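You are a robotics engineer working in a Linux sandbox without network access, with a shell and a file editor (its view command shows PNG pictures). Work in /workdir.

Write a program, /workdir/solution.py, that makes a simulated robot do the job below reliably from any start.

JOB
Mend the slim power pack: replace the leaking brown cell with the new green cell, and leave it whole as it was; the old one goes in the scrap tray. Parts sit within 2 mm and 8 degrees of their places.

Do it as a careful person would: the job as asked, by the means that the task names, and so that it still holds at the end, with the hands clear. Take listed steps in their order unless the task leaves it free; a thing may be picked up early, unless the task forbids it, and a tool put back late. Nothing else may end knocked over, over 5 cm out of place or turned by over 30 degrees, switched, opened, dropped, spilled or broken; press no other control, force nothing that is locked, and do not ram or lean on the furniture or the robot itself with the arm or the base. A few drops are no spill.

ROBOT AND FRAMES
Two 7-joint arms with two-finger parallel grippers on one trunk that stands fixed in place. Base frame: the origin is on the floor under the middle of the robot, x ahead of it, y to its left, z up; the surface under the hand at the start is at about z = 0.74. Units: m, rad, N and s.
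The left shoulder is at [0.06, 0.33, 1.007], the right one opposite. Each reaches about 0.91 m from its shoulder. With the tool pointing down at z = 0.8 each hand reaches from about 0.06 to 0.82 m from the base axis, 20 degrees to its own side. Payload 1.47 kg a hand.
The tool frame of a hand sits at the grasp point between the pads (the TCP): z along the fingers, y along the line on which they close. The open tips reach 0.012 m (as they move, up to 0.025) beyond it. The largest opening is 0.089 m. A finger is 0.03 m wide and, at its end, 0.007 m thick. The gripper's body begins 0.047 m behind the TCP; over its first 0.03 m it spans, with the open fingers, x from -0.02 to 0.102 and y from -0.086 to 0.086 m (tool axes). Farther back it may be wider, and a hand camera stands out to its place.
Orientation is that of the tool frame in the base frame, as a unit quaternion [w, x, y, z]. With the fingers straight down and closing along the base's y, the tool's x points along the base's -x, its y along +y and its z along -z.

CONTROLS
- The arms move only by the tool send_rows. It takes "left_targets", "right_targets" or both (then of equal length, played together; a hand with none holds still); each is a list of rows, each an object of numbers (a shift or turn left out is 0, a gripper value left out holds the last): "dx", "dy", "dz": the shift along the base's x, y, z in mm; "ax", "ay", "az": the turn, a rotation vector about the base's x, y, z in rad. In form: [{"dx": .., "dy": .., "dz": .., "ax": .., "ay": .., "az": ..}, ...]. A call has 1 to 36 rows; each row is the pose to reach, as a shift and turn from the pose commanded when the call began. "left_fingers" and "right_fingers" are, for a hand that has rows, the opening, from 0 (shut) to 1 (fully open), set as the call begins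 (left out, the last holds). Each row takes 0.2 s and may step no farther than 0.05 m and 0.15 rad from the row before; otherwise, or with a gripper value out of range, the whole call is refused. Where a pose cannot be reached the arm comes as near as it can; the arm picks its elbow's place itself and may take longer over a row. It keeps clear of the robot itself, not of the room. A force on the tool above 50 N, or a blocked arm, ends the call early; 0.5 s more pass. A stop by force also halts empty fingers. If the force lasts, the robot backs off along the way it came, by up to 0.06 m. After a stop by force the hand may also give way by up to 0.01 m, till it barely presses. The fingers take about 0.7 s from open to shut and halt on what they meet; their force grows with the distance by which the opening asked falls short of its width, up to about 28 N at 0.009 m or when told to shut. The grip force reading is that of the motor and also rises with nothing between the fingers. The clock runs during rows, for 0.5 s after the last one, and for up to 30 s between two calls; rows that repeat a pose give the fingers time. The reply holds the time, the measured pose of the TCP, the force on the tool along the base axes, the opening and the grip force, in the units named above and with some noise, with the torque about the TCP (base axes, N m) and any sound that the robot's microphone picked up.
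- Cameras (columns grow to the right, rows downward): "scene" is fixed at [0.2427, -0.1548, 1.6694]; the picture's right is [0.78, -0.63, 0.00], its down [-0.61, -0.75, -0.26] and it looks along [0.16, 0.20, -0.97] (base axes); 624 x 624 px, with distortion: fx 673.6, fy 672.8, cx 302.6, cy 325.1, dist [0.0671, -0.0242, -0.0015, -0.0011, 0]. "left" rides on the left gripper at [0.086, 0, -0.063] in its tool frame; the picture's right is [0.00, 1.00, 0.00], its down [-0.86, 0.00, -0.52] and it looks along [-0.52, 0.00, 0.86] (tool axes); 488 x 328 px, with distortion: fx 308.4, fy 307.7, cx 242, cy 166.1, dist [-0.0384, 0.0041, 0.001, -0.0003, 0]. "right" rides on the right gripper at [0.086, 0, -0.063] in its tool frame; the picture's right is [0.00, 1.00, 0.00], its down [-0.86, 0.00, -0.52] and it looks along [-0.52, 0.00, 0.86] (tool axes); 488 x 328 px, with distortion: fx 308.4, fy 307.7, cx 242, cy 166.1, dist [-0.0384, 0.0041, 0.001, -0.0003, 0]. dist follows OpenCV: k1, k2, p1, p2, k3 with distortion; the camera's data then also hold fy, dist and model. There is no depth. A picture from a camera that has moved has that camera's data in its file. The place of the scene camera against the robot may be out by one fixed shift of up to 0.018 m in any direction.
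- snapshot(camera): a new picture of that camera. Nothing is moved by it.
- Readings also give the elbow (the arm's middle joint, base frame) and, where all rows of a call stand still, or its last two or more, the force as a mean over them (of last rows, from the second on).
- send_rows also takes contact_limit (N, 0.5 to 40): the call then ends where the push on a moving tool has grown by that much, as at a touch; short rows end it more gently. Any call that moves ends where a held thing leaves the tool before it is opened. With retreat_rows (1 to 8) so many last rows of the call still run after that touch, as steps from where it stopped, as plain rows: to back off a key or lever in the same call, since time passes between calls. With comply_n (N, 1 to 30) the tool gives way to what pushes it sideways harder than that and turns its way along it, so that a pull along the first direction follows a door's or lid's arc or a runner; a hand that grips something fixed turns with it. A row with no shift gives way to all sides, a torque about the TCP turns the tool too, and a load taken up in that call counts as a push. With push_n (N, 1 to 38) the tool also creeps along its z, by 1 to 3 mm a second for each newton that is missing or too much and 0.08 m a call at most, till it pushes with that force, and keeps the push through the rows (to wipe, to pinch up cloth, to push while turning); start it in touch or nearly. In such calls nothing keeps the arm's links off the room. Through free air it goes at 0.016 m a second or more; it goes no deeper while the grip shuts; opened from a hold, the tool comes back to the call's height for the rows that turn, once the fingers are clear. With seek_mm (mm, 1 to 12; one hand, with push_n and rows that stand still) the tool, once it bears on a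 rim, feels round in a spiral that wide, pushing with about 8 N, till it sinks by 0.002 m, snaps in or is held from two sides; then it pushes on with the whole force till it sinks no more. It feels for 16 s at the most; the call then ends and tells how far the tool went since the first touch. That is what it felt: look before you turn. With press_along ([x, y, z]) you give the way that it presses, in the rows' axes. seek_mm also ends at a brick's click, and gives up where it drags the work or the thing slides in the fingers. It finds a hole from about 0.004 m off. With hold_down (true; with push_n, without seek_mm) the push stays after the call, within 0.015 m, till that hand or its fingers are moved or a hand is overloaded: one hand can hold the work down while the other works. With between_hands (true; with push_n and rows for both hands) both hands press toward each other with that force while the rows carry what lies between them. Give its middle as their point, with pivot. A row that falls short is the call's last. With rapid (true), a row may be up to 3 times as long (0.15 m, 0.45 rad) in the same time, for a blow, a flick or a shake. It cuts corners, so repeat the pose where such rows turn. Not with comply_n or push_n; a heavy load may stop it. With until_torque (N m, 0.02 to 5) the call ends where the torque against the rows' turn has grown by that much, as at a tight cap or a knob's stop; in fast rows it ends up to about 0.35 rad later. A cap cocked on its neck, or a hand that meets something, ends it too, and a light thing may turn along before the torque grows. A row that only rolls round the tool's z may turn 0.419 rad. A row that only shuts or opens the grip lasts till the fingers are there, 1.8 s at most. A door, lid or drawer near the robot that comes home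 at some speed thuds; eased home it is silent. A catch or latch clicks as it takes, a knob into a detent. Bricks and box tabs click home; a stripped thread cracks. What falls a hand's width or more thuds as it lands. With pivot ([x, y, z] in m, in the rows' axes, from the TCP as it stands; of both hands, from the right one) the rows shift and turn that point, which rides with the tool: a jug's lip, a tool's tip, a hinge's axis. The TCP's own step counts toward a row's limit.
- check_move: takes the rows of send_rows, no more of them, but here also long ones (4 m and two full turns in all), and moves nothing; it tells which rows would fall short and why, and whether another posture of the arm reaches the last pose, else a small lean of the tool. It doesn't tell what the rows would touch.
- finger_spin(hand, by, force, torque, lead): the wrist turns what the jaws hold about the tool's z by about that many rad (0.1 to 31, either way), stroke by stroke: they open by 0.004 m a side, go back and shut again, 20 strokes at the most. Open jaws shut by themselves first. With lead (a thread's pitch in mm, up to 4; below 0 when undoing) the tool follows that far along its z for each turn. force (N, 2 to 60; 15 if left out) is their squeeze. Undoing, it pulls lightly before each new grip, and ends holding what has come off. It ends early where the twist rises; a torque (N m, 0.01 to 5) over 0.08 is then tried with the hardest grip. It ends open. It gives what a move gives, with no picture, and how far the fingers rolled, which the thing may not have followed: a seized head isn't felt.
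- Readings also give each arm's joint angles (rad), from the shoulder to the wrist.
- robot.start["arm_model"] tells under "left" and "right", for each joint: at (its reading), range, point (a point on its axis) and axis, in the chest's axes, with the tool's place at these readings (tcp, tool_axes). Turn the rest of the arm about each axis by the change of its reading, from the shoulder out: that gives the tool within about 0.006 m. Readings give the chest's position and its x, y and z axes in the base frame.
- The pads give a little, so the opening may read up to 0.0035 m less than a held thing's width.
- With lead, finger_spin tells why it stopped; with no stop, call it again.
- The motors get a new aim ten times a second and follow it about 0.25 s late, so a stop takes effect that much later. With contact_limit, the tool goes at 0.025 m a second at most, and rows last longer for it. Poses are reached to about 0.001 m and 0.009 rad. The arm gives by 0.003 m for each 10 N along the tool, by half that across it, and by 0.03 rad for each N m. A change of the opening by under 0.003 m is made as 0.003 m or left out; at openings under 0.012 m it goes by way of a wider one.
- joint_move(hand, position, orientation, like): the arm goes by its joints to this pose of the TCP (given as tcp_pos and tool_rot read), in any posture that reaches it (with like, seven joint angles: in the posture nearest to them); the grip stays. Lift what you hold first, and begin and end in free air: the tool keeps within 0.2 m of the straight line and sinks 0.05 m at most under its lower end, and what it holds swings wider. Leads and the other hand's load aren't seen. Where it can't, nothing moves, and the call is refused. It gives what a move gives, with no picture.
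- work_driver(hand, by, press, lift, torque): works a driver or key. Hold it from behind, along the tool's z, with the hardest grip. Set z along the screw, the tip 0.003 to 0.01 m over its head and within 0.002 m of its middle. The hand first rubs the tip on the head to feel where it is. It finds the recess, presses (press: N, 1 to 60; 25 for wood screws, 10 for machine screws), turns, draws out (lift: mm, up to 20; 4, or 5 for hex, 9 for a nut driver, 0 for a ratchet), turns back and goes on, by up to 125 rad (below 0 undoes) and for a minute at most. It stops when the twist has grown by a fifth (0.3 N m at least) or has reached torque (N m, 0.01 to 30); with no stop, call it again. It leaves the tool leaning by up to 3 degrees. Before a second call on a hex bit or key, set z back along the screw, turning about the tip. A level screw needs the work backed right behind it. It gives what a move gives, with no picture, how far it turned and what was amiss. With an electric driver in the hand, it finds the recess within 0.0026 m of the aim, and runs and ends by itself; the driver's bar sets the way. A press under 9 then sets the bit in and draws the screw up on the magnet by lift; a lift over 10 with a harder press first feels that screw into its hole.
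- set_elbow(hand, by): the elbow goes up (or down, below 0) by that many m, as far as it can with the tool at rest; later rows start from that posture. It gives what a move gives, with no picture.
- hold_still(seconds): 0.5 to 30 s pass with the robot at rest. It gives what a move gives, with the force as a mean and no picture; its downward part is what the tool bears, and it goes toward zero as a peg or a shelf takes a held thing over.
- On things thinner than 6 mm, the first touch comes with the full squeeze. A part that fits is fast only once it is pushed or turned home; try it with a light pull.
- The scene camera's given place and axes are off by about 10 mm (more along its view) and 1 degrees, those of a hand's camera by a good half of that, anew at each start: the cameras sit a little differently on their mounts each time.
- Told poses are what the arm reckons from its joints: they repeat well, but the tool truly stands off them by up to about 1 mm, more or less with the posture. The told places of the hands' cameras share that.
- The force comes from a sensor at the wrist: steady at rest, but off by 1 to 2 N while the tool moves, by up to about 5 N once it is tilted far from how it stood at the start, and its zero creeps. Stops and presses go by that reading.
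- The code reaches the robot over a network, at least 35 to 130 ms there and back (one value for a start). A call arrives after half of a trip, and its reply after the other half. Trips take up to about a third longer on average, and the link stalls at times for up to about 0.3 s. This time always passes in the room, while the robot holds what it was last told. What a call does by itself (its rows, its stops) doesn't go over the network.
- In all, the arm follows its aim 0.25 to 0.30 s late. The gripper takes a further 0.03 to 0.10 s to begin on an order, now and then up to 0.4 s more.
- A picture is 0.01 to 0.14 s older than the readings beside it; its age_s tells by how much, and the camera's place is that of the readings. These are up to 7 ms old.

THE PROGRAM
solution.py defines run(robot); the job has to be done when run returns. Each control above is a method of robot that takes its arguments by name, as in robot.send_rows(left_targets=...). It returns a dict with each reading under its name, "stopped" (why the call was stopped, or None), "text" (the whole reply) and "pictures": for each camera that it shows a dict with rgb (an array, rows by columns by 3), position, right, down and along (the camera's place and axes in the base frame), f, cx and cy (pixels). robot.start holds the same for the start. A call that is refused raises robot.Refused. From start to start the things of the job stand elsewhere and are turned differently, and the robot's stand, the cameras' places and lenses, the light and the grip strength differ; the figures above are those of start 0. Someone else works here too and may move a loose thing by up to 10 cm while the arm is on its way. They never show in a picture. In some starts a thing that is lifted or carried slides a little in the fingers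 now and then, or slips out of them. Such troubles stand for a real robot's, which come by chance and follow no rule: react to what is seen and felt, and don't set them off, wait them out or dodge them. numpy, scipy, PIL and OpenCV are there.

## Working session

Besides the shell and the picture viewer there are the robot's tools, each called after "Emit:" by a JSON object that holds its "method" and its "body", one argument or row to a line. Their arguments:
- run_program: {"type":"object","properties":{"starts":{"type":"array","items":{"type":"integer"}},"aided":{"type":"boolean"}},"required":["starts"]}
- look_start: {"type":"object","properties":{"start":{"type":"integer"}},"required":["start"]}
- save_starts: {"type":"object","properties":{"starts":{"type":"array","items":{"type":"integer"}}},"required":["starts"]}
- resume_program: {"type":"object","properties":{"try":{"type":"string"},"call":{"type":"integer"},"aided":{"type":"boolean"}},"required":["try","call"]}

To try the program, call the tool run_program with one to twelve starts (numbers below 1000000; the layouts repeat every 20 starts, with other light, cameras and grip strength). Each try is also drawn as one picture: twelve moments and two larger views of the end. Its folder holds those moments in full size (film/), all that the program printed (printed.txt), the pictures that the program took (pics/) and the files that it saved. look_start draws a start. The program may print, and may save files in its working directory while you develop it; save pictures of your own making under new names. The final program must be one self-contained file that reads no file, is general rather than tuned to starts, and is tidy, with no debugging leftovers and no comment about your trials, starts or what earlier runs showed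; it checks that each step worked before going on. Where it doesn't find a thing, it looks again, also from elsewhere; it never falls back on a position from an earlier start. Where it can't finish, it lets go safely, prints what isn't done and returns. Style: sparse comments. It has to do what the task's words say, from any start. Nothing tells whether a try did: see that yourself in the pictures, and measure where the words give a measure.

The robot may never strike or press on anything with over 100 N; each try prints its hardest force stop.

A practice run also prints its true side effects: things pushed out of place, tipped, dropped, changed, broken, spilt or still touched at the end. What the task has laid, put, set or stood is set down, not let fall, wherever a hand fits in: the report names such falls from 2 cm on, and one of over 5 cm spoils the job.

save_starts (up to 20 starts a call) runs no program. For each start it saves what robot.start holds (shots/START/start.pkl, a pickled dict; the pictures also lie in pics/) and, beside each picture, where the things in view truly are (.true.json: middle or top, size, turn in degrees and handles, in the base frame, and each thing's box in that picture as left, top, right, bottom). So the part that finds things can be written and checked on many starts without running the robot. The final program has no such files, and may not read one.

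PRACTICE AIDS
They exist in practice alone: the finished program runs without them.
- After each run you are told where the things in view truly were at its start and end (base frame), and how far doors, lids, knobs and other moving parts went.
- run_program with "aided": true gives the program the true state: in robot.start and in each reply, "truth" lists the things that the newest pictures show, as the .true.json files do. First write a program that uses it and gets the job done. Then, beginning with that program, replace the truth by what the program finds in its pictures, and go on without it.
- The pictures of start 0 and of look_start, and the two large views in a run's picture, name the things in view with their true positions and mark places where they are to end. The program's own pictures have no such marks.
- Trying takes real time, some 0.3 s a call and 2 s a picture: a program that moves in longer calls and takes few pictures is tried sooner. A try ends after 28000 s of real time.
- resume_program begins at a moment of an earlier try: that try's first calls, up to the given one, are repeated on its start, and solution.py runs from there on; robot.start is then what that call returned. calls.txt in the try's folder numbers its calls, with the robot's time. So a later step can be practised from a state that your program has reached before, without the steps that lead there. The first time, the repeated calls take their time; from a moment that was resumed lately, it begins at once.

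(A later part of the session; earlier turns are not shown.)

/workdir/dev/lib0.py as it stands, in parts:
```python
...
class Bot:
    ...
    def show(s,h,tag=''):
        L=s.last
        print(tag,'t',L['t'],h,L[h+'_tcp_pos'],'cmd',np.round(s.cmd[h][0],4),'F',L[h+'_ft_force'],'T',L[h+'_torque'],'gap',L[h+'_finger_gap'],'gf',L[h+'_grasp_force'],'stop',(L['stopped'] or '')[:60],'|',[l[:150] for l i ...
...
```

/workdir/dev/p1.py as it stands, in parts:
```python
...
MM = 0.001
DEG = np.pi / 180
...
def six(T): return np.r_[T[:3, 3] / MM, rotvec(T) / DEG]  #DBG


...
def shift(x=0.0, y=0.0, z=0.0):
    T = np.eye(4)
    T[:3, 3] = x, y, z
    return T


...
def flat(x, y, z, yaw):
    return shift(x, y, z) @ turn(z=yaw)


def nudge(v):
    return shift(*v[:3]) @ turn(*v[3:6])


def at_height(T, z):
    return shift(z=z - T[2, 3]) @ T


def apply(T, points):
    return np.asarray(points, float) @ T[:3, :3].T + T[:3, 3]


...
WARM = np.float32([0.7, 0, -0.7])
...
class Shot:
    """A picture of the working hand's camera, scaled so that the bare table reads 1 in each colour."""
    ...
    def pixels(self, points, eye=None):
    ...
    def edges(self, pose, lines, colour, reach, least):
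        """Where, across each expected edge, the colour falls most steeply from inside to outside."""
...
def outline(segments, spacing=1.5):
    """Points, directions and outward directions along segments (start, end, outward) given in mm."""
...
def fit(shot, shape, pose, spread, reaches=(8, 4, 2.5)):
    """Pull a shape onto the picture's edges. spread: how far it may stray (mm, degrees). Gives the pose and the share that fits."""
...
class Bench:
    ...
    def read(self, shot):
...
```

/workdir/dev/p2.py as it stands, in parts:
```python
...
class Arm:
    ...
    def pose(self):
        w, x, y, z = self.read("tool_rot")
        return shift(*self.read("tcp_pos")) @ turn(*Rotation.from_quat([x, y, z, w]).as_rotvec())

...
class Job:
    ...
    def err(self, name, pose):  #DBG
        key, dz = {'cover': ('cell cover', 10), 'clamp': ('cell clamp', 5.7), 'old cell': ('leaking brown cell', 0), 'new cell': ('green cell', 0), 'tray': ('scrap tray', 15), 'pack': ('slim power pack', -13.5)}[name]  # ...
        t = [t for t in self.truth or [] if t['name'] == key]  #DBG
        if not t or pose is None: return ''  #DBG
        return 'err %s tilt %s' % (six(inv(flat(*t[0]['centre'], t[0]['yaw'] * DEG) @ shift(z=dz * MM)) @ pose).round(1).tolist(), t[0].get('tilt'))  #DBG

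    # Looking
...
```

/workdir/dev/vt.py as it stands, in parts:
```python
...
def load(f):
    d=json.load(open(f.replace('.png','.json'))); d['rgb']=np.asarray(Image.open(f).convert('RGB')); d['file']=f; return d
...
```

Emit:
{"method": "run_program", "body": {
  "starts": [0],
  "aided": true
}}

```text
start 0: the program ran to its end; ended at 338 s after 284 calls; force stops 0; side effects: none; picture: runs/015_start0/film.png
truly, at the start (base frame, m): slim power pack middle [0.481, -0.161, 0.753], turned -98.0 degrees; green cell middle [0.392, 0.181, 0.748], turned 97.0 degrees; cell cover middle [0.483, -0.144, 0.757], turned -98.0 degrees; w scrap top [0.368, -0.013, 0.744], turned 3.0 degrees; scrap tray middle [0.368, -0.013, 0.755], turned 3.0 degrees; cell rest middle [0.475, 0.15, 0.75], turned -90.0 degrees; leaflet middle [0.725, 0.043, 0.873], turned -82.0 degrees; ink refill middle [0.455, -0.6, 0.797], turned -90.0 degrees
truly, at the end (base frame, m): slim power pack middle [0.482, -0.161, 0.753], turned -99.0 degrees; cell cover middle [0.484, -0.144, 0.757], turned -99.0 degrees; leaking brown cell middle [0.367, -0.011, 0.752], turned 3.0 degrees; w scrap top [0.367, -0.013, 0.744], turned 3.0 degrees; scrap tray middle [0.367, -0.013, 0.755], turned 3.0 degrees; leaflet middle [0.725, 0.043, 0.873], turned -82.0 degrees; cell rest middle [0.475, 0.15, 0.75], turned -90.0 degrees
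```

```bash
cd /workdir; cat runs/015_start0/log.txt
```

```text
== get_bearings
#0 survey t 8.8 gap 89.0
#1 survey t 10.9 gap 89.0
#2 survey t 13.1 gap 89.0
#3 survey t 15.3 gap 89.0
calib [-4.8, 1.8, 5.9, -1.8, -9.5, 7.3, 0.0, 0.0, 0.0, 0.0] miss x100 55.9 62 0
leaflet [628.4, 26.4] 8.0 82.19999694824219
search new cell 100.0 err [-1.0, 0.9, -0.1, 0.0, 0.0, -0.6] tilt 0
search tray 79.5 err [0.1, -0.5, -0.2, 0.0, 0.0, -0.8] tilt 0
== measure_pack
#4 cal t 24.7 gap 89.0
  pack [-0.1, -0.5, 0.1] 6 err [0.6, -0.2, 0.5, 0.0, 0.0, -0.2] tilt 0
#5 cal t 26.5 gap 89.0
  pack [-0.4, 0.1, 0.0] 6 err [0.2, -0.1, 0.5, 0.0, 0.0, -0.1] tilt 0
#6 cal t 28.8 gap 89.0
  pack [0.1, 0.3, 0.0] 6 err [0.3, 0.3, 0.5, 0.0, 0.0, -0.1] tilt 0
#7 cal t 30.6 gap 89.0
  pack [-0.3, -0.0, -0.0] 6 err [0.0, 0.3, 0.5, 0.0, 0.0, -0.1] tilt 0
#8 cal t 32.2 gap 89.0
  pack [0.1, -0.3, -0.1] 6 err [0.1, -0.0, 0.5, 0.0, 0.0, -0.2] tilt 0
calib [-4.7, 1.3, 6.1, -7.6, -10.4, 7.0, -0.2, 0.1, 0.2, 1.6] miss x100 45.3 62 5
== open_pack
#9 holder above t 37.6 gap 65.9
  pack [0.3, -0.1, -0.1] 6 err [0.2, 0.1, 0.7, 0.0, 0.0, -0.2] tilt 0
holder gap 54.1 [-0.2, 1.1, 0.0]
#10 held t 50.5 gap 65.9
  pack [0.8, 0.0, 0.3] 2 err [-0.0, -0.0, 0.7, 0.0, 0.0, 0.0] tilt 0
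#11 above cover t 56.1 gap 65.9
  pack [-0.2, 0.2, -0.2] 5 err [-0.2, 0.1, 0.7, 0.0, 0.0, -0.1] tilt 0
  fit cover [0.4, -0.1, 0.4, 0.0, -0.0, 0.2] share 98.8 err [0.4, 0.5, 0.6, 0.0, -0.0, 0.0] tilt 0
short -0.6 [-0.3, 0.1, 0.5, -0.6, 0.2, 0.1]
#12 at cover t 66.4 gap 65.9
grip cover 54.1 [0.1, 0.4, 0.7] 27.8
   heard: pop
lifted [0.0, 0.7, 0.3] [0.4, 0.8, 0.6]
#13 lifted t 72.5 gap 54.1
  fit cover [-0.3, -0.3, -0.6, -0.0, -0.6, 0.2] share 59.2 err [0.2, -0.5, -0.4, -0.0, -0.6, 0.0] tilt 0
spot 0.0 -100.0
#14 aside t 74.7 gap 54.1
  fit cover [0.0, 0.0, -0.0, 0.0, -0.0, 0.0] share 60.6 err [-0.0, 0.0, -0.9, -0.2, 0.1, -0.4] tilt 1
 stop left stopped in row 4 (left hand): the force on the tool changed by as much as was asked; the commanded pose now lies on the row's line, as far along as the tool got [0.4, -0.1, 1.3]
set down cover -0.4 [-0.1, -0.5, 0.4, -0.2, -0.1, 0.3]
#15 laid cover t 88.3 gap 66.6
  fit cover [0.1, 0.1, 0.3, -0.1, 0.0, -0.2] share 90.0 err [0.0, -0.3, 0.1, -0.1, 0.0, -0.6] tilt 0
#16 above clamp t 94.3 gap 50.6
  pack [0.1, 0.1, 0.0] 6 err [-0.1, 0.3, 0.7, 0.0, 0.0, -0.1] tilt 0
  fit clamp [0.8, -0.1, 1.3, -0.0, 0.0, -0.2] share 93.4 err [0.3, 0.4, 0.8, -0.0, 0.0, -0.3] tilt 0
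short 0.1 [-0.2, -0.4, -0.2, 0.1, -0.4, 0.1]
#17 at clamp t 103.6 gap 50.6
grip clamp 40.0 [0.4, 0.1, 0.5] 27.8
lifted [0.3, 0.3, 0.0] [0.5, 1.2, 0.7]
#18 lifted t 109.3 gap 40.0
  fit clamp [0.3, 0.4, -0.3, 0.1, 5.6, 0.4] share 92.5 err [0.6, -0.3, -0.6, 0.1, 5.6, -0.8] tilt 2
spot -10.0 90.0
#19 aside t 111.3 gap 40.0
  fit clamp [-0.1, -0.0, -0.4, 0.1, 1.6, 0.3] share 85.8 err [-0.6, 0.1, -1.1, -0.0, 1.6, 0.4] tilt 6
 stop left stopped in row 4 (left hand): the force on the tool changed by as much as was asked; the commanded pose now lies on the row's line, as far along as the tool got [0.0, 0.5, 0.7]
set down clamp 1.4 [0.6, -0.5, -1.3, -0.0, 0.2, 0.1]
#20 laid clamp t 122.8 gap 49.9
  fit clamp [-1.3, -0.0, -0.1, -0.0, -0.0, -0.6] share 100.0 err [0.2, 0.5, 1.3, -0.0, -0.0, 0.2] tilt 0
== scrap_old_cell
#21 cells t 124.6 gap 49.9
  pack [0.0, 0.1, 0.0] 6 err [0.1, -0.7, 0.7, 0.0, 0.0, -0.1] tilt 0
green [-6.699999809265137, 55.20000076293945]
#22 above old cell t 130.2 gap 17.9
  pack [-0.0, 0.2, -0.2] 6 err [0.0, -0.5, 0.7, 0.0, 0.0, -0.3] tilt 0
  fit old cell [0.2, -0.2, -0.1, 0.0, 0.0, 0.5] share 83.0 err [0.0, 0.3, 0.1, 0.0, 0.0, 0.2] tilt 0
 stop left stopped in row 3 (left hand): the force on the tool changed by as much as was asked; the commanded pose now lies on the row's line, as far along as the tool got [-0.7, -0.1, 2.6]
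short 1.8 [1.1, -0.4, -1.5, -0.1, -0.1, -0.0]
#23 at old cell t 141.3 gap 17.9
   heard: pop
grip old cell 16.0 [0.6, 0.1, 2.5] 27.7
lifted [0.3, 0.3, -0.2] [-0.2, 1.1, 0.6]
#24 lifted t 147.2 gap 16.0
  fit old cell [-0.4, 0.8, 0.4, 0.0, 1.9, -0.2] share 64.1 err [-0.2, 0.6, 0.8, 0.0, 1.9, -0.5] tilt 0
#25 tray t 157.8 gap 16.0
  fit old cell [0.3, -0.6, 1.8, -0.0, 0.0, -0.2] share 35.2 err [-0.5, 0.2, 1.1, -0.0, -0.1, -0.3] tilt 2
  fit tray [-0.4, 1.0, -0.4, 0.0, 0.1, 0.4] share 100.0 err [-0.3, 0.5, -0.6, 0.0, 0.1, -0.4] tilt 0
 stop left stopped in row 4 (left hand): the force on the tool changed by as much as was asked; the commanded pose now lies on the row's line, as far along as the tool got [0.2, 0.0, 1.3]
set down old cell 1.8 [0.5, 0.4, -1.8, -0.3, 0.3, 0.2]
#26 scrapped t 170.0 gap 25.6
  fit old cell [-0.2, -2.3, 0.0, -0.0, -0.0, -0.4] share 12.3 err [-0.0, -4.3, 2.0, -0.0, -0.0, -1.1] tilt 18
== fit_new_cell
#27 find new cell t 174.8 gap 25.6
  fit new cell [1.4, -0.2, -0.1, -0.0, -0.0, 0.7] share 100.0 err [0.4, 0.7, -0.2, -0.0, -0.0, 0.0] tilt 0
#28 above new cell t 176.3 gap 25.6
  fit new cell [0.0, 0.0, 0.0, -0.0, 0.0, -0.2] share 89.5 err [0.4, 0.7, -0.2, -0.0, 0.0, -0.2] tilt 0
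short 0.0 [0.3, 0.3, 0.2, -0.3, -0.1, -0.1]
grip new cell 16.0 [0.1, 0.4, 0.7] 27.9
lifted [0.0, 0.3, -0.4] [0.1, 1.1, -0.1]
#29 lifted t 193.1 gap 16.0
  fit new cell [0.2, -0.2, -1.1, -0.0, -1.2, -0.0] share 62.7 err [0.8, 1.0, -2.1, 0.2, -1.2, -0.1] tilt 0
#30 line up new cell t 200.4 gap 16.0
  pack [-0.5, -0.2, 0.1] 6 err [-0.4, -0.7, 0.7, 0.0, 0.0, -0.2] tilt 0
  fit new cell [-0.1, 0.1, 1.2, 0.0, -0.2, -0.1] share 62.0 err [-0.6, -24.8, 33.4, 0.1, -0.2, -0.2] tilt 0
  off seat [0.6, 0.3, 33.3, 0.1, -0.2, 0.0]
#31 line up new cell t 204.7 gap 16.0
  pack [0.3, 0.3, -0.0] 6 err [-0.1, -0.5, 0.7, 0.0, 0.0, -0.3] tilt 0
  fit new cell [-0.4, 0.0, 0.6, 0.0, 0.5, 0.0] share 72.4 err [-1.7, -25.7, 16.9, 0.0, 0.4, -0.2] tilt 0
  off seat [-0.9, -0.8, 16.8, 0.0, 0.4, 0.0]
#32 line up new cell t 206.8 gap 16.0
  pack [-0.0, -0.2, 0.1] 6 err [-0.1, -0.7, 0.7, 0.0, 0.0, -0.2] tilt 0
  fit new cell [0.1, 0.1, 1.2, -0.0, 0.9, -0.2] share 75.3 err [-0.6, -24.7, 17.4, -0.2, 0.9, -0.4] tilt 0
  off seat [0.3, 0.4, 17.2, -0.2, 0.9, -0.3]
#33 line up new cell t 211.1 gap 16.0
  pack [-0.0, 0.3, -0.1] 6 err [-0.1, -0.4, 0.7, 0.0, 0.0, -0.3] tilt 0
  fit new cell [0.0, -0.0, -0.1, 0.0, -0.2, 0.0] share 66.0 err [0.0, -25.1, 15.9, 0.2, -0.4, -0.0] tilt 0
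  off seat [0.9, -0.3, 15.7, 0.2, -0.4, 0.2]
 stop left stopped in row 7 (left hand): the force on the tool changed by as much as was asked; the commanded pose now lies on the row's line, as far along as the tool got [0.2, 0.4, 1.0]
set down new cell 7.7 [3.8, -0.1, -6.7, -0.3, -0.3, 0.2]
#34 inspect new cell t 219.0 gap 70.1
  pack [-0.6, -0.5, -0.2] 6 err [0.2, -0.7, 0.7, 0.0, 0.0, -0.5] tilt 0
  fit new cell [-0.4, -0.4, 4.0, -0.0, 1.2, -0.1] share 89.5 err [-0.9, -25.5, 4.2, -0.0, 1.2, -0.5] tilt 0
   heard: snap
 stop left stopped in row 22 (left hand): the force on the tool changed by as much as was asked; the commanded pose now lies on the row's line, as far along as the tool got [-0.2, 0.3, 2.0]
pressed [0.7, -2.4, 0.2, 0.5, 0.1, -0.0] ['heard: snap']
#35 inspect new cell t 232.3 gap 70.1
  pack [1.5, 1.5, 0.2] 6 err [-0.1, -0.5, 0.7, 0.0, 0.0, -0.2] tilt 0
  fit new cell [-0.0, -0.0, -1.0, 0.0, -0.4, 0.1] share 100.0 err [-0.9, -24.9, -0.8, 0.0, -0.4, -0.1] tilt 0
== fit_clamp
#36 find clamp t 235.4 gap 49.9
  fit clamp [-1.0, 0.0, -0.1, -0.0, -0.0, -0.6] share 100.0 err [0.5, 0.6, 1.4, -0.0, -0.0, 0.1] tilt 0
#37 above clamp t 236.9 gap 49.9
  fit clamp [0.2, 0.1, -0.1, 0.0, 0.0, 0.1] share 93.4 err [0.7, 0.7, 1.3, 0.0, 0.0, 0.2] tilt 0
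short -0.9 [-0.8, -0.6, 0.6, 0.2, 0.1, 0.2]
grip clamp 40.0 [0.3, 0.2, 0.7] 27.8
lifted [0.2, 0.3, 0.2] [0.2, 1.1, 0.1]
#38 lifted t 253.9 gap 40.0
  fit clamp [-0.3, 0.7, -1.6, 0.0, 7.3, 0.4] share 83.0 err [-0.0, 0.2, -0.2, 0.0, 7.3, -0.4] tilt 0
#39 line up clamp t 256.1 gap 40.0
  pack [-0.2, -0.1, -0.2] 6 err [-0.3, -0.6, 0.7, 0.0, 0.0, -0.4] tilt 0
  fit clamp [-0.1, -0.0, -0.7, 0.1, 2.0, -0.1] share 86.8 err [-0.1, -0.6, -1.0, 0.1, 2.2, -0.1] tilt 7
  off seat [0.6, -0.3, 22.5, 0.1, 2.2, 0.3]
#40 line up clamp t 260.3 gap 40.0
  pack [0.2, 0.1, 0.0] 6 err [-0.1, -0.6, 0.7, 0.0, 0.0, -0.4] tilt 0
  fit clamp [0.0, -0.0, 0.1, 0.1, -0.0, 0.1] share 86.8 err [-0.3, -0.3, -1.0, 0.1, -0.3, -0.6] tilt 10
  off seat [0.1, -0.1, 9.5, 0.1, -0.3, -0.2]
 stop left stopped in row 3 (left hand): the force on the tool changed by as much as was asked; the commanded pose now lies on the row's line, as far along as the tool got [0.3, 0.5, 0.8]
set down clamp 1.0 [0.6, -0.5, -0.8, -0.1, 0.1, 0.1]
#41 inspect clamp t 271.4 gap 70.1
  pack [0.6, 0.4, -0.1] 6 err [-0.5, -0.3, 0.7, 0.0, 0.0, -0.5] tilt 0
  fit clamp [0.3, 0.1, 0.8, -0.2, 0.6, 0.1] share 98.1 err [0.5, 0.3, 1.3, -0.2, 0.6, -0.4] tilt 1
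== fit_cover
#42 find cover t 274.5 gap 65.9
  fit cover [-0.2, -0.0, 0.2, 0.0, -0.1, -0.3] share 96.4 err [-0.3, -0.4, -0.0, 0.0, -0.1, -0.8] tilt 0
#43 above cover t 276.1 gap 65.9
  fit cover [-0.0, 0.2, 0.0, 0.0, -0.0, 0.1] share 85.5 err [-0.4, -0.2, -0.0, 0.0, -0.0, -0.7] tilt 0
short -0.7 [-1.1, 0.2, 0.2, -0.1, -0.1, 0.2]
grip cover 54.1 [0.4, 0.6, 0.4] 27.4
lifted [0.0, 0.4, 0.3] [0.3, 1.0, -0.3]
#44 lifted t 294.2 gap 54.1
  fit cover [-0.2, -0.2, -0.4, 0.0, 0.1, 0.1] share 61.1 err [-0.7, -0.4, -0.8, 0.0, 0.1, -0.7] tilt 0
#45 line up cover t 296.3 gap 54.1
  pack [0.0, -0.2, 0.1] 6 err [-0.5, -0.5, 0.7, 0.0, 0.0, -0.4] tilt 0
  fit cover [0.0, -0.0, -0.0, 0.0, -0.1, 0.0] share 62.5 err [-0.3, -0.2, 0.1, -0.1, -0.1, -0.2] tilt 0
  off seat [0.0, -0.2, 28.9, -0.1, -0.1, 0.2]
#46 line up cover t 300.4 gap 54.1
  pack [0.0, 0.2, -0.0] 6 err [-0.4, -0.3, 0.7, 0.0, 0.0, -0.4] tilt 0
  fit cover [0.2, -0.0, -0.2, 0.0, -0.2, 0.1] share 58.9 err [0.4, -0.5, -0.4, 0.0, -0.3, -0.6] tilt 0
  off seat [-0.4, 0.2, 21.5, 0.0, -0.3, -0.2]
#47 line up cover t 304.6 gap 54.1
  pack [-0.2, -0.1, -0.1] 6 err [-0.7, -0.5, 0.7, 0.0, 0.0, -0.6] tilt 0
  fit cover [-0.1, -0.0, 0.0, 0.0, -0.1, 0.0] share 61.6 err [0.3, -0.1, -0.3, -0.0, -0.3, -0.7] tilt 0
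  off seat [-0.2, -0.3, 20.5, -0.0, -0.3, -0.1]
#48 line up cover t 308.8 gap 54.1
  pack [0.3, 0.1, 0.2] 6 err [-0.3, -0.4, 0.7, 0.0, 0.0, -0.4] tilt 0
  fit cover [1.5, 0.0, 0.0, 0.0, -0.1, -0.1] share 54.8 err [1.7, 0.3, -0.3, -0.5, -0.2, 0.4] tilt 1
  off seat [0.9, -0.0, 20.6, -0.5, -0.2, -0.2]
 stop left stopped in row 4 (left hand): the force on the tool changed by as much as was asked; the commanded pose now lies on the row's line, as far along as the tool got [0.3, 0.6, 0.1]
set down cover 2.9 [1.3, 0.6, -2.6, 0.3, -0.1, -0.1]
#49 inspect cover t 320.1 gap 70.4
  pack [-1.8, -0.4, 0.1] 6 err [-0.2, -0.5, 0.7, 0.0, 0.0, -0.3] tilt 0
  fit cover [0.7, 0.1, 1.0, 0.0, -0.6, -0.1] share 98.9 err [0.7, 0.0, 0.2, 0.0, -0.6, -0.4] tilt 0
   heard: snap
pressed [1.9, -2.4, 0.0, 0.4, 0.4, -0.3] ['heard: snap']
#50 inspect cover t 336.2 gap 70.1
  pack [-0.7, -0.8, -0.4] 6 err [0.0, -0.2, 0.7, 0.0, 0.0, 0.3] tilt 0
  fit cover [0.6, -0.0, 0.0, 0.7, -0.2, 0.0] share 100.0 err [0.7, 0.4, 0.2, 0.7, -0.2, 0.3] tilt 0
```

View /workdir/runs/015_start0/film.png

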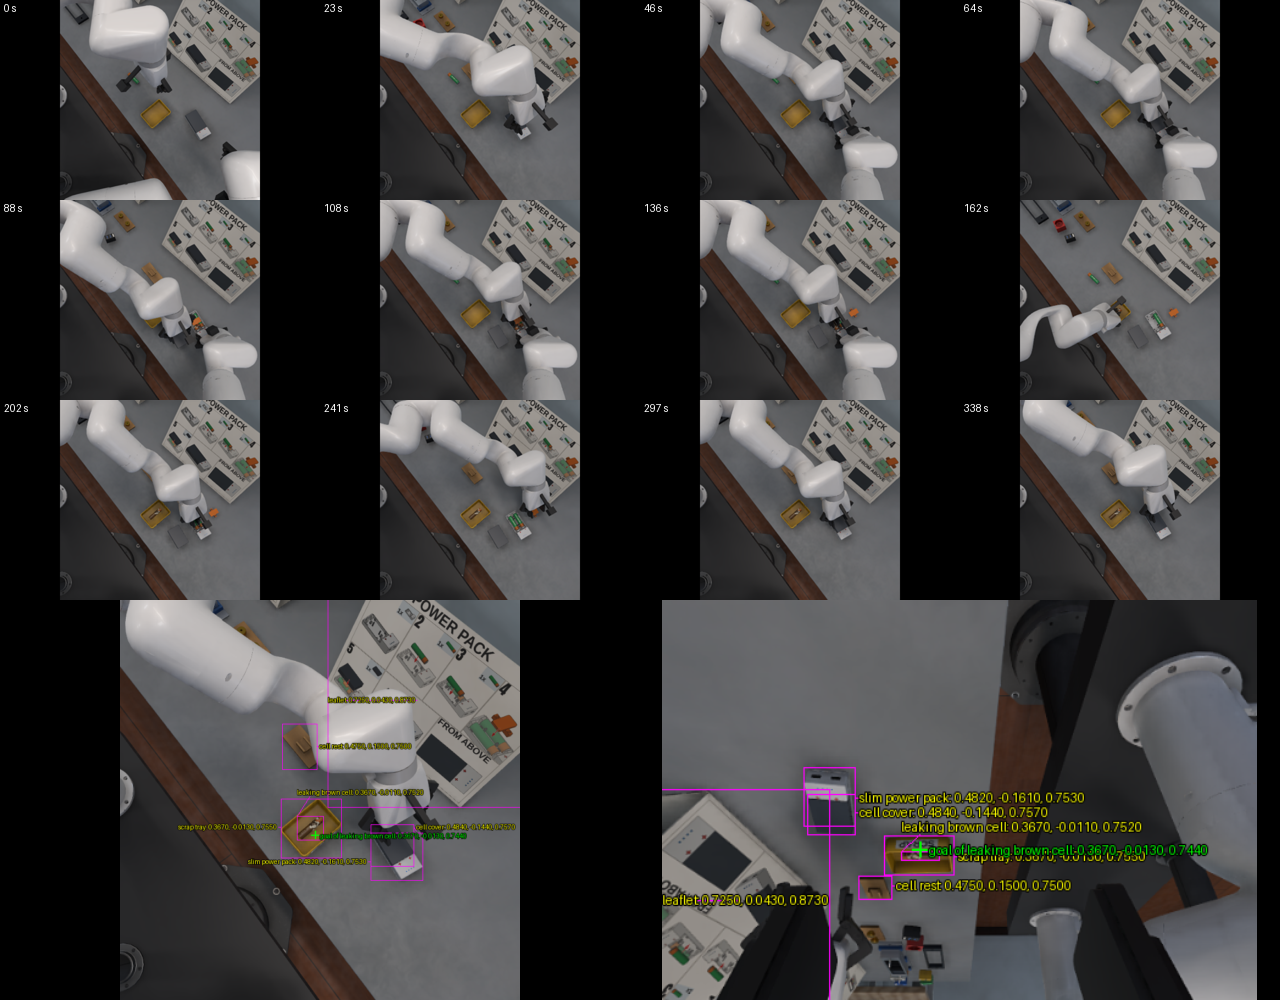

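```bash
cd /workdir; cat > dev/show.py <<'EOF'
# show.py run cols scale crop idx[:part] ...   draws shots with the model overlay
import sys,pickle
exec(open('/workdir/dev/p1.py').read())
from PIL import Image, ImageDraw
run,cols,sc,crop=sys.argv[1],int(sys.argv[2]),float(sys.argv[3]),tuple(map(int,sys.argv[4].split(',')))
items=[(run,a) if '/' not in a else a.split('/') for a in sys.argv[5:]]
w,h=int((crop[2]-crop[0])*sc),int((crop[3]-crop[1])*sc)
W=Image.new('RGB',(min(cols,len(items))*w,((len(items)-1)//cols+1)*h));C={}
for k,(r,a) in enumerate(items):
    if r not in C: C[r]=pickle.load(open(f'/workdir/runs/{r}/data.pkl','rb'))
    d=C[r][int(a)];s=Shot(d['pic'],d['tool'],d['gap'],d['lens'])
    im=Image.fromarray((255*(s.image/2.2).clip(0,1)**0.65).astype('uint8')).crop(crop).resize((w,h),Image.BICUBIC)
    ImageDraw.Draw(im).text((3,3),f"{r} #{a} {d['tag']}",fill=(255,255,0))
    W.paste(im,((k%cols)*w,(k//cols)*h))
W.save('/tmp/m.png')
EOF
python dev/show.py 015_start0 4 1.7 130,50,370,328 13 16 18 21 24 33 34 35 40 41 47 49
```

```text
(no output)
```

View /tmp/m.png

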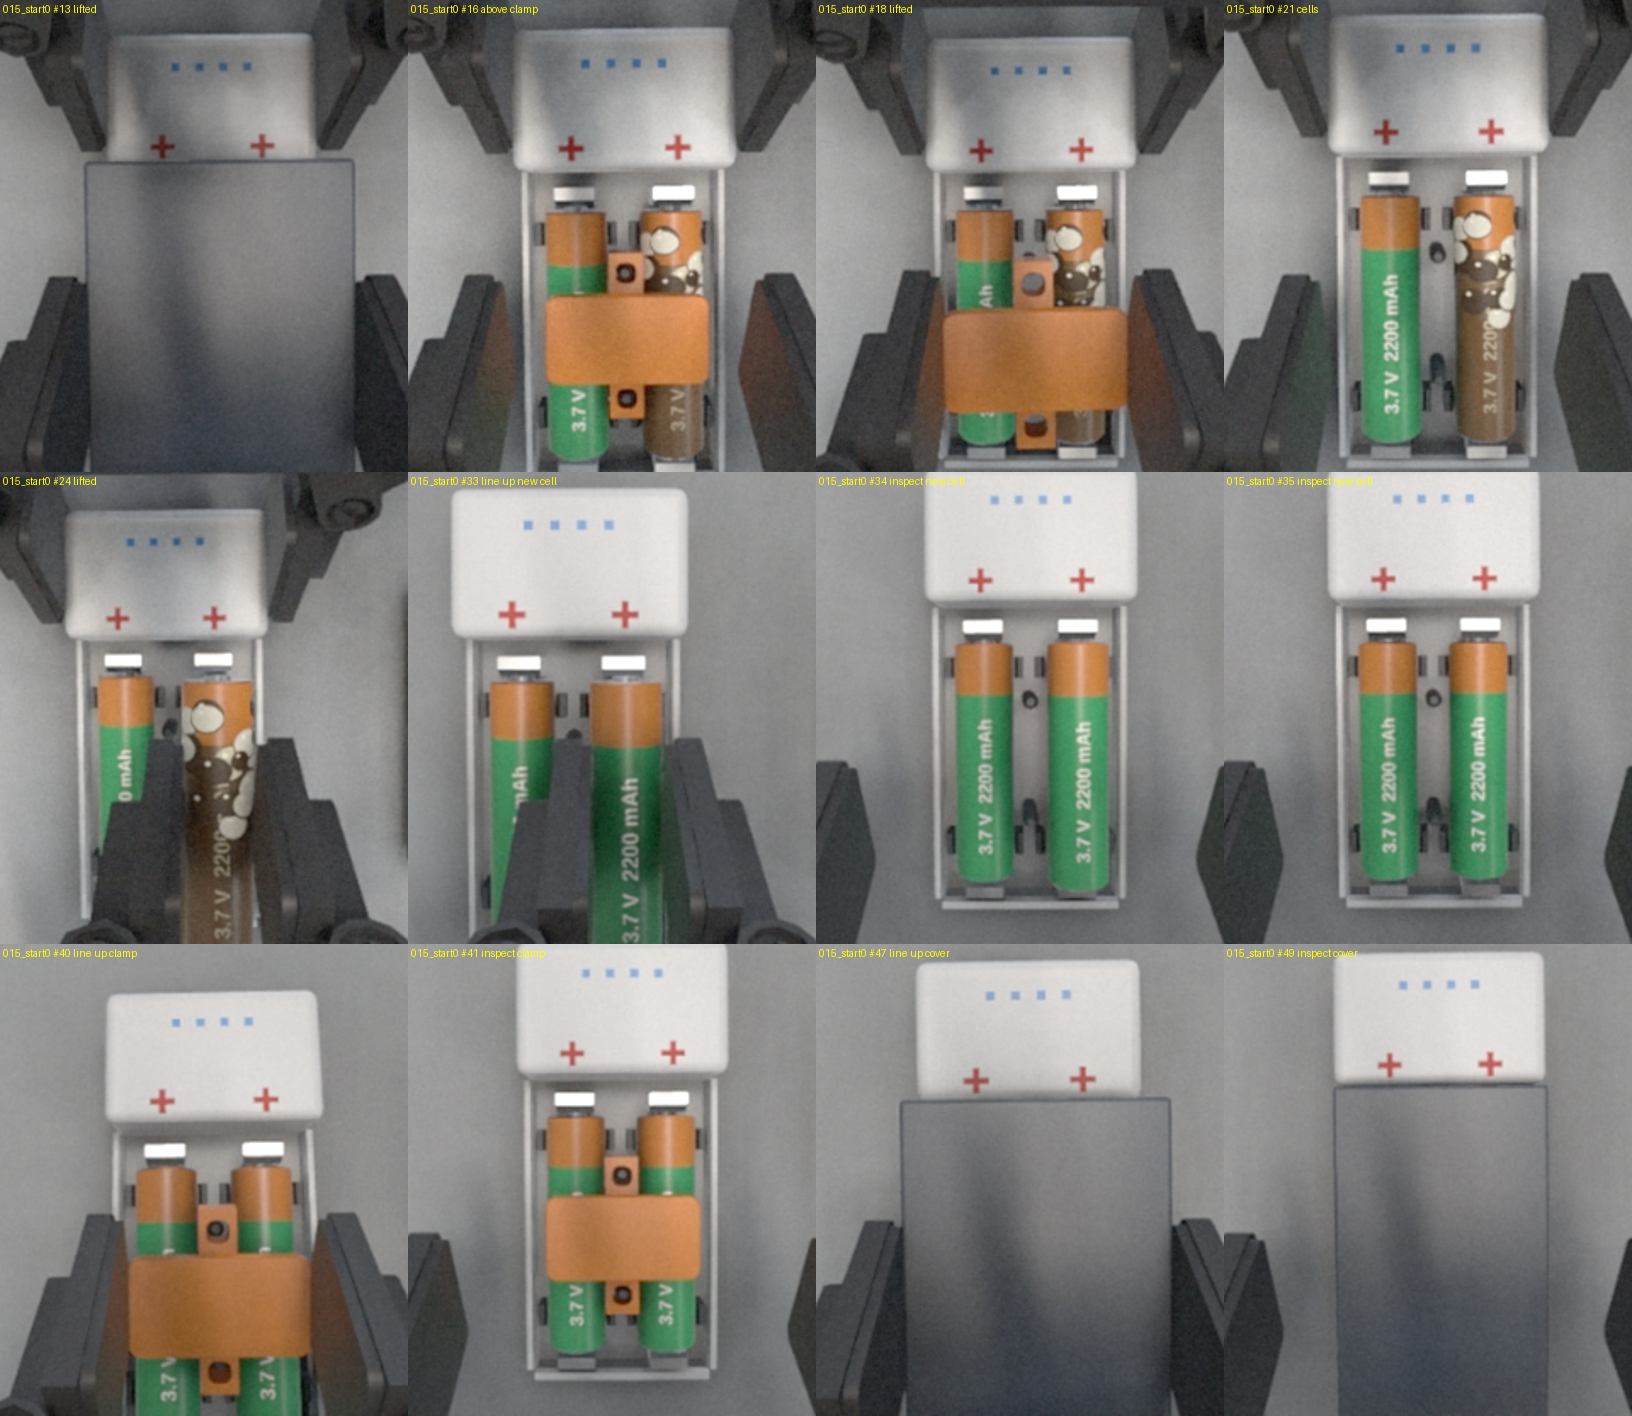

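```bash
cd /workdir; python - <<'EOF'
s=open('/workdir/dev/p2.py').read()
s=s.replace("        if not t or pose is None: return ''  #DBG\n","        if not t or pose is None: return ''  #DBG\n        t.sort(key=lambda t: norm(np.array(t['centre']) - pose[:3, 3]))  #DBG\n")
open('/workdir/dev/p2.py','w').write(s)
import pickle
D=pickle.load(open('runs/015_start0/data.pkl','rb'))
for i in (16,20,33,34,35,41,49,50):
    print(i,D[i]['tag'],[(t['name'][:9],t['centre'],t['yaw'],t.get('tilt'),t.get('size')) for t in D[i]['truth'] if t['name'] in('green cell','cell clamp','slim power pack','cell cover')])
EOF
python dev/show.py 015_start0 3 4.2 185,140,315,328 16 17 18 20 37 38; sed -n 176,215p runs/015_start0/calls.txt | cut -c1-220
```

```text
16 above clamp [('slim powe', [0.481, -0.162, 0.753], -98.0, 0, [0.12, 0.054, 0.027]), ('cell clam', [0.483, -0.146, 0.759], -98.0, 0, [0.042, 0.04, 0.012]), ('green cel', [0.496, -0.148, 0.752], -98.0, 0, [0.065, 0.016, 0.016]), ('green cel', [0.392, 0.181, 0.748], 97.0, 0, [0.065, 0.016, 0.016]), ('cell cove', [0.383, -0.148, 0.75], -98.0, 0, [0.086, 0.054, 0.02])]
20 laid clamp [('slim powe', [0.482, -0.162, 0.753], -98.0, 0, [0.12, 0.054, 0.027]), ('cell clam', [0.572, -0.163, 0.746], -99.0, 0, [0.042, 0.04, 0.012]), ('green cel', [0.496, -0.148, 0.752], -98.0, 0, [0.065, 0.016, 0.016]), ('green cel', [0.392, 0.181, 0.748], 97.0, 0, [0.065, 0.016, 0.016]), ('cell cove', [0.383, -0.148, 0.75], -98.0, 0, [0.086, 0.054, 0.02])]
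33 line up new cell [('slim powe', [0.482, -0.162, 0.753], -98.0, 0, [0.12, 0.054, 0.027]), ('cell clam', [0.572, -0.163, 0.746], -99.0, 0, [0.042, 0.04, 0.012]), ('green cel', [0.496, -0.148, 0.752], -98.0, 0, [0.065, 0.016, 0.016]), ('green cel', [0.471, -0.145, 0.766], -98.0, 0, [0.065, 0.016, 0.016]), ('cell cove', [0.383, -0.148, 0.75], -98.0, 0, [0.086, 0.054, 0.02])]
34 inspect new cell [('slim powe', [0.482, -0.161, 0.753], -98.0, 0, [0.12, 0.054, 0.027]), ('cell clam', [0.572, -0.163, 0.746], -99.0, 0, [0.042, 0.04, 0.012]), ('green cel', [0.496, -0.147, 0.752], -98.0, 0, [0.065, 0.016, 0.016]), ('green cel', [0.471, -0.144, 0.758], -98.0, 1, [0.065, 0.016, 0.016]), ('cell cove', [0.383, -0.148, 0.75], -98.0, 0, [0.086, 0.054, 0.02])]
35 inspect new cell [('slim powe', [0.483, -0.163, 0.753], -98.0, 0, [0.12, 0.054, 0.027]), ('cell clam', [0.572, -0.163, 0.746], -99.0, 0, [0.042, 0.04, 0.012]), ('green cel', [0.497, -0.149, 0.752], -98.0, 0, [0.065, 0.016, 0.016]), ('green cel', [0.473, -0.145, 0.752], -98.0, 10, [0.065, 0.016, 0.016]), ('cell cove', [0.383, -0.148, 0.75], -98.0, 0, [0.086, 0.054, 0.02])]
41 inspect clamp [('slim powe', [0.483, -0.164, 0.753], -98.0, 0, [0.12, 0.054, 0.027]), ('cell clam', [0.485, -0.147, 0.758], -98.0, 1, [0.042, 0.04, 0.012]), ('green cel', [0.498, -0.15, 0.752], -98.0, 1, [0.065, 0.016, 0.016]), ('green cel', [0.473, -0.146, 0.752], -98.0, 10, [0.065, 0.016, 0.016]), ('cell cove', [0.383, -0.148, 0.75], -98.0, 0, [0.086, 0.054, 0.02])]
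49 inspect cover [('slim powe', [0.483, -0.162, 0.753], -98.0, 0, [0.12, 0.054, 0.027]), ('green cel', [0.473, -0.144, 0.752], -98.0, 10, [0.065, 0.016, 0.016]), ('cell cove', [0.485, -0.145, 0.758], -98.0, 0, [0.086, 0.054, 0.02])]
50 inspect cover [('slim powe', [0.482, -0.161, 0.753], -99.0, 0, [0.12, 0.054, 0.027]), ('green cel', [0.472, -0.143, 0.752], -99.0, 11, [0.065, 0.016, 0.016]), ('cell cove', [0.484, -0.144, 0.757], -99.0, 0, [0.086, 0.054, 0.02])]
176 206.9 s snapshot
177 208.1 s send_rows
178 209.1 s send_rows
179 210.1 s send_rows
180 211.1 s send_rows
181 211.1 s snapshot
182 213.3 s send_rows
183 214.9 s send_rows
184 216.3 s send_rows
185 217.6 s send_rows
186 219.0 s send_rows
187 219.1 s snapshot
188 221.3 s send_rows
189 222.3 s send_rows
190 223.3 s send_rows
191 228.5 s send_rows
192 230.1 s send_rows
193 232.3 s send_rows
194 232.4 s snapshot
195 233.7 s send_rows
196 233.8 s check_move
197 235.4 s send_rows
198 235.4 s snapshot
199 236.9 s send_rows
200 237.0 s snapshot
201 238.1 s send_rows
202 239.1 s send_rows
203 240.1 s send_rows
204 241.1 s send_rows
205 243.1 s send_rows
206 245.1 s send_rows
207 246.5 s send_rows
208 247.9 s send_rows
209 249.5 s send_rows
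210 252.3 s send_rows
211 253.9 s send_rows
212 253.9 s snapshot
213 254.2 s check_move
214 256.1 s send_rows
215 256.1 s snapshot
```

View /tmp/m.png

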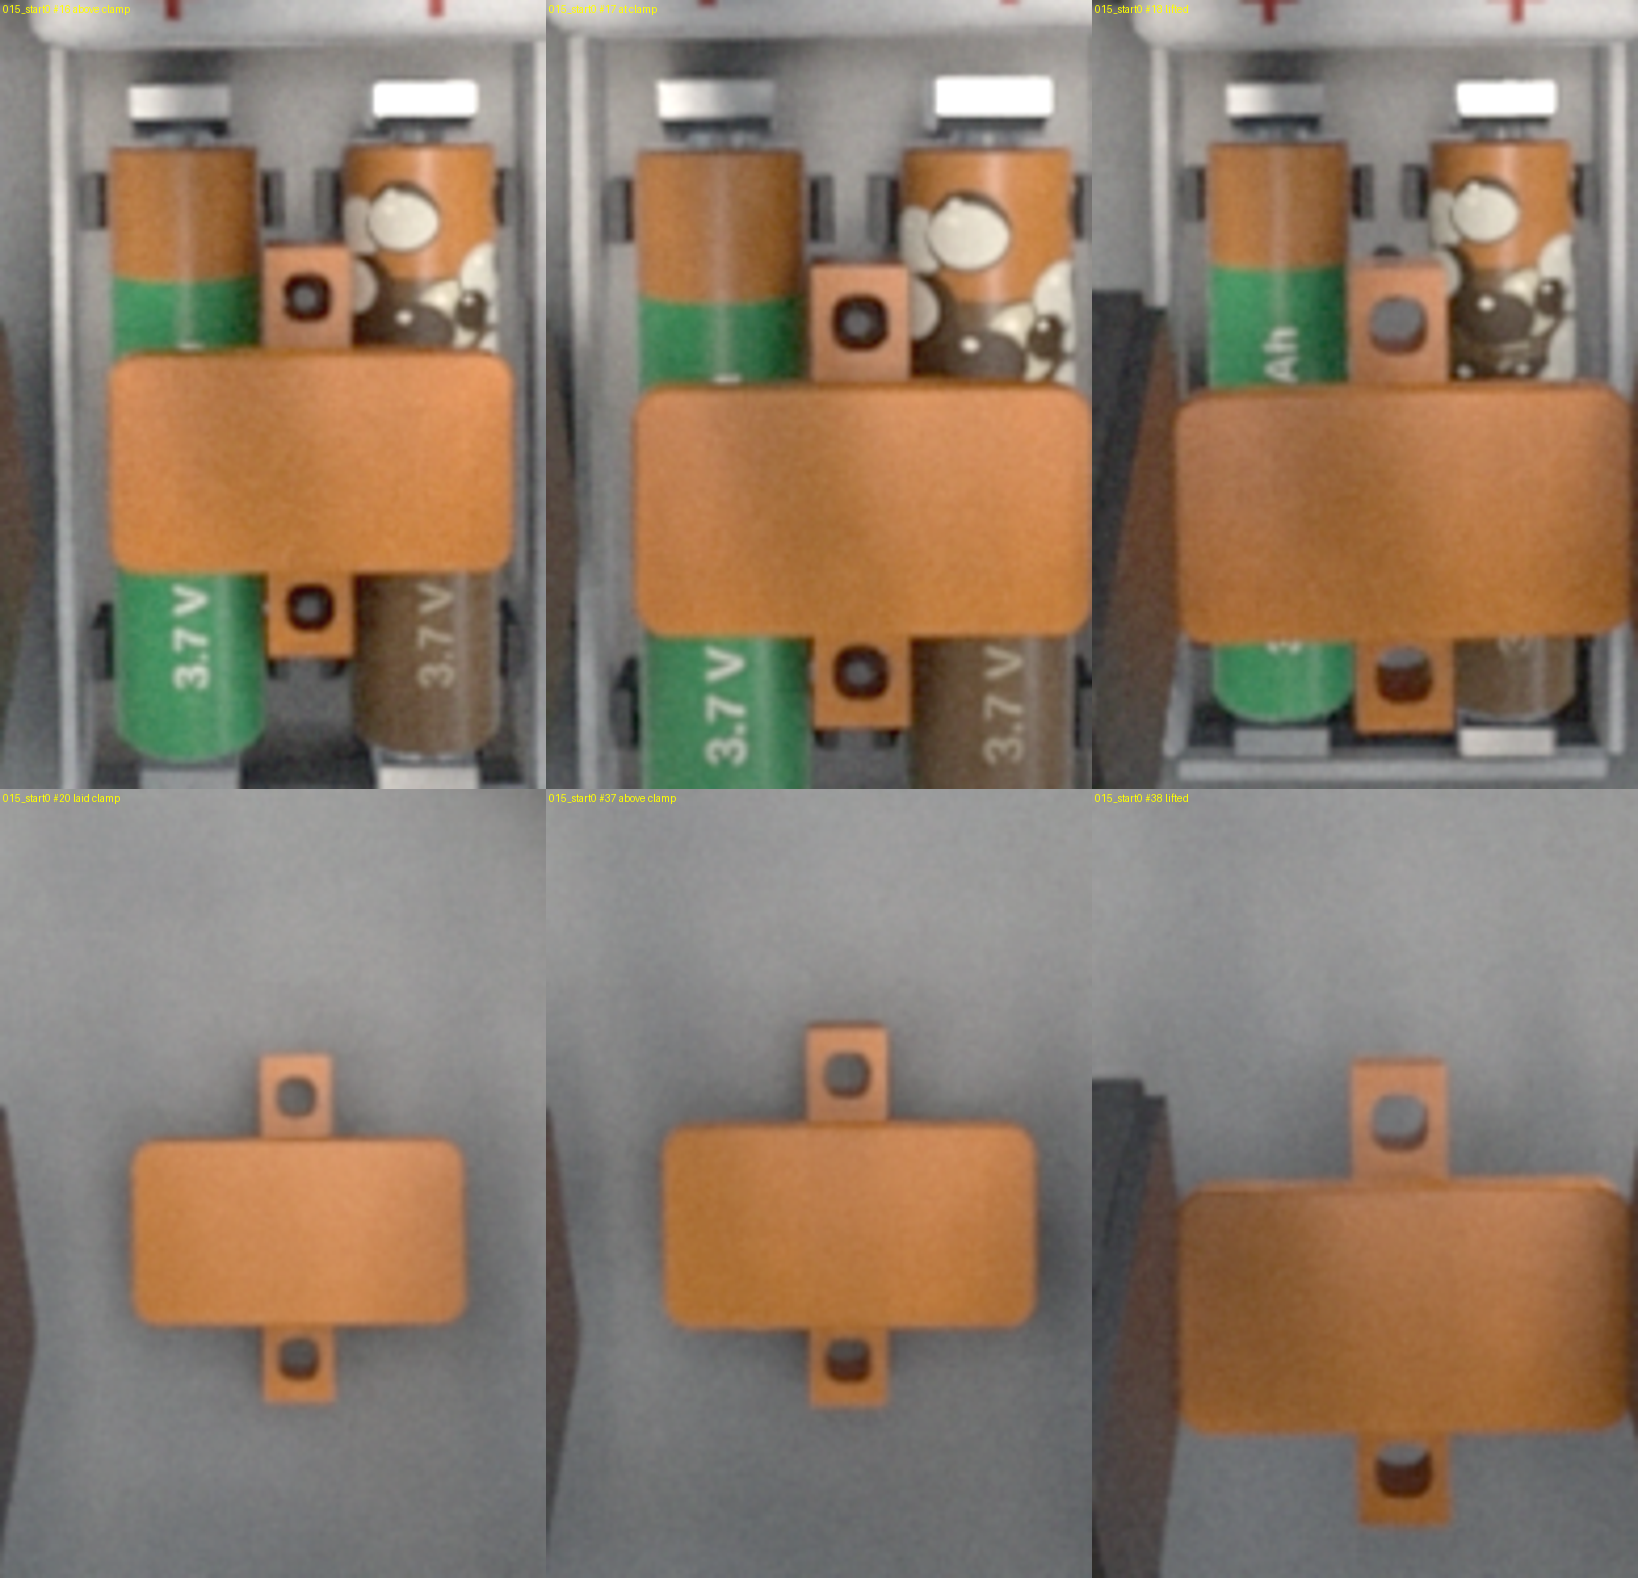

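```bash
cd /workdir; tail -16 runs/010_start0/printed.txt | cut -c1-170; cat > dev/t2.py <<'EOF'
exec(open('dev/p1.py').read())
np.set_printoptions(precision=2,suppress=True,linewidth=200)
import sys
D=pickle.load(open('runs/015_start0/data.pkl','rb'))
S={i:Shot(d['pic'],d['tool'],d['gap'],D[-1]['lens']) for i,d in enumerate(D)}
# measure each named edge of the clamp separately: offset (mm) of the seen edge from the model edge
def segs(p):
    a,b,c,w,zp,zs,zf,zpf=p
    out={}
    for s in(-1,1):
        out['end%+d'%s]=[((-7.5,b*s,zp),(7.5,b*s,zp),(0,s,0))]
        out['tip%+d'%s]=[((c*s,-3,zs if s<0 else zf),(c*s,3,zs if s<0 else zf),(s,0,0))]
        out['side%+d'%s]=[((a*s,6.5*t,zp if s<0 else zpf),(a*s,16.5*t,zp if s<0 else zpf),(s,0,0)) for t in(-1,1)]
        out['sp%+d'%s]=[((13*s,w*t,zs),(18*s,w*t,zs),(0,t,0)) for t in(-1,1)]
    return out
p0=np.array([11,20,21,4.3,-0.5,-3.5,-3.5,-0.5])
def tru(i): 
    t=[t for t in D[i]['truth'] if t['name']=='cell clamp'][0]; return flat(*t['centre'],t['yaw']*DEG)@shift(z=0.006)
tab=D[-1]['pack'][2,3]
groups=[([20,36,37],at_height(tru(20),tab+0.012)),([16,17],at_height(tru(16),tab+0.024))]
obs=[]
for gi,(ids,P) in enumerate(groups):
    P=fit(S[ids[-1]],clamp_shape,P,(3,3,.01,.01,.01,3))[0];groups[gi]=(ids,P)
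    for i in ids:
        for k,sg in segs(p0).items():
            L=outline(sg,1.2);uv,n,f=S[i].edges(P,L,WARM,3,0.04);obs.append((gi,i,k,uv,n,f))
def res(v,show=False):
    p=p0+v[:8];sg=segs(p);r=[]
    for gi,i,k,uv,n,f in obs:
        P=groups[gi][1]@nudge(np.r_[v[8+4*gi:11+4*gi]*MM,0,0,v[11+4*gi]*DEG])
        e=((S[i].pixels(apply(P,outline(sg[k],1.2)[0]))-uv)*n).sum(1)[f];r.append(e)
        if show and len(e): print(i,k,np.median(e).round(2),end='; ')
    return np.r_[np.concatenate(r),v[:8]/3,v[4]*5]
v=least_squares(res,np.zeros(16),loss='soft_l1',f_scale=0.3).x;print(p0+v[:8],v[8:]);res(v,True)
P=groups[1][1]@nudge(np.r_[v[12:15]*MM,0,0,v[15]*DEG]);print('\nseat',six(inv(D[17]['pack'])@P))
EOF
python dev/t2.py
```

```text
[('slim power pack', [0.482, -0.158, 0.753], -97.0, 0), ('leaking brown cell', [0.471, -0.141, 0.792], -97.0, 1)]
[-21.  -13.1 762.3] [0.1, -0.1, 0.2] 0.016 [] [('leaking brown cell', [0.47, -0.141, 0.762], -96.0, 2)]
[-20.6 -12.7 761.2] [0.0, 0.4, 0.1] 0.016 [] [('leaking brown cell', [0.471, -0.142, 0.761], -96.0, 2)]
[-20.4 -12.8 760.5] [0.2, 0.2, 0.1] 0.016 [] [('leaking brown cell', [0.47, -0.141, 0.76], -96.0, 2)]
[-21.1 -12.7 759.4] [0.1, -0.2, 0.0] 0.016 [] [('leaking brown cell', [0.471, -0.141, 0.759], -96.0, 2)]
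[-21.2 -12.7 758.4] [0.1, -0.2, 0.0] 0.016 [] [('leaking brown cell', [0.47, -0.141, 0.758], -96.0, 2)]
[-21.2 -12.7 757.4] [0.1, 0.5, 0.4] 0.016 [] [('leaking brown cell', [0.471, -0.141, 0.757], -96.0, 2)]
[-21.1 -12.7 756.3] [-0.2, 0.0, 0.2] 0.016 [] [('leaking brown cell', [0.47, -0.141, 0.756], -96.0, 2)]
[-21.2 -12.9 755.3] [0.1, -0.1, 0.3] 0.016 [] [('leaking brown cell', [0.47, -0.141, 0.755], -96.0, 1)]
[-20.9 -12.9 754.3] [0.3, 0.0, 0.2] 0.016 [] [('leaking brown cell', [0.47, -0.141, 0.754], -96.0, 1)]
[-21.1 -12.8 753.7] [1.0, -0.1, 0.4] 0.016 [] [('leaking brown cell', [0.47, -0.141, 0.753], -96.0, 1)]
[-21.1 -12.6 753.1] [1.1, 0.2, 1.1] 0.016 [] [('leaking brown cell', [0.471, -0.141, 0.753], -96.0, 1)]
[-21.2 -12.6 752.3] [0.6, 0.3, 3.2] 0.016 [] [('leaking brown cell', [0.471, -0.141, 0.752], -96.0, 0)]
[-21.1 -12.6 752.3] [0.2, 0.9, 4.2] 0.016 [] [('leaking brown cell', [0.471, -0.141, 0.752], -96.0, 0)]
[-21.1 -12.6 752.3] [-0.3, 1.5, 5.9] 0.016 [] [('leaking brown cell', [0.471, -0.141, 0.752], -96.0, 0)]
[-21.1 -12.6 752.3] [-0.7, 2.2, 7.7] 0.016 [] [('leaking brown cell', [0.471, -0.141, 0.752], -97.0, 0)]
[10.96 20.14 21.31  4.44 -0.49 -4.34 -5.2  -3.03] [-0.68 -0.14 -1.17  0.1  -0.52 -0.13 -0.06 -0.06]
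20 end-1 -0.08; 20 tip-1 -0.08; 20 side-1 -0.07; 20 sp-1 0.18; 20 end+1 0.16; 20 tip+1 0.43; 20 side+1 -0.02; 20 sp+1 -0.06; 36 end-1 0.12; 36 tip-1 0.07; 36 side-1 0.1; 36 sp-1 -0.06; 36 end+1 0.09; 36 tip+1 -0.4; 36 side+1 0.0; 36 sp+1 -0.27; 37 end-1 -0.18; 37 tip-1 -0.03; 37 side-1 0.02; 37 sp-1 0.16; 37 end+1 -0.22; 37 tip+1 -0.16; 37 side+1 -0.03; 37 sp+1 -0.0; 16 end-1 -0.27; 16 tip-1 0.26; 16 side-1 0.16; 16 sp-1 -0.08; 16 end+1 0.15; 16 tip+1 -0.22; 16 side+1 -0.26; 16 sp+1 -0.13; 17 end-1 0.27; 17 tip-1 -0.24; 17 side-1 -0.17; 17 sp-1 0.06; 17 end+1 -0.07; 17 tip+1 0.35; 17 side+1 0.23; 17 sp+1 0.25; 
seat [-16.52  -0.16  23.94  -0.     0.    -0.06]
```

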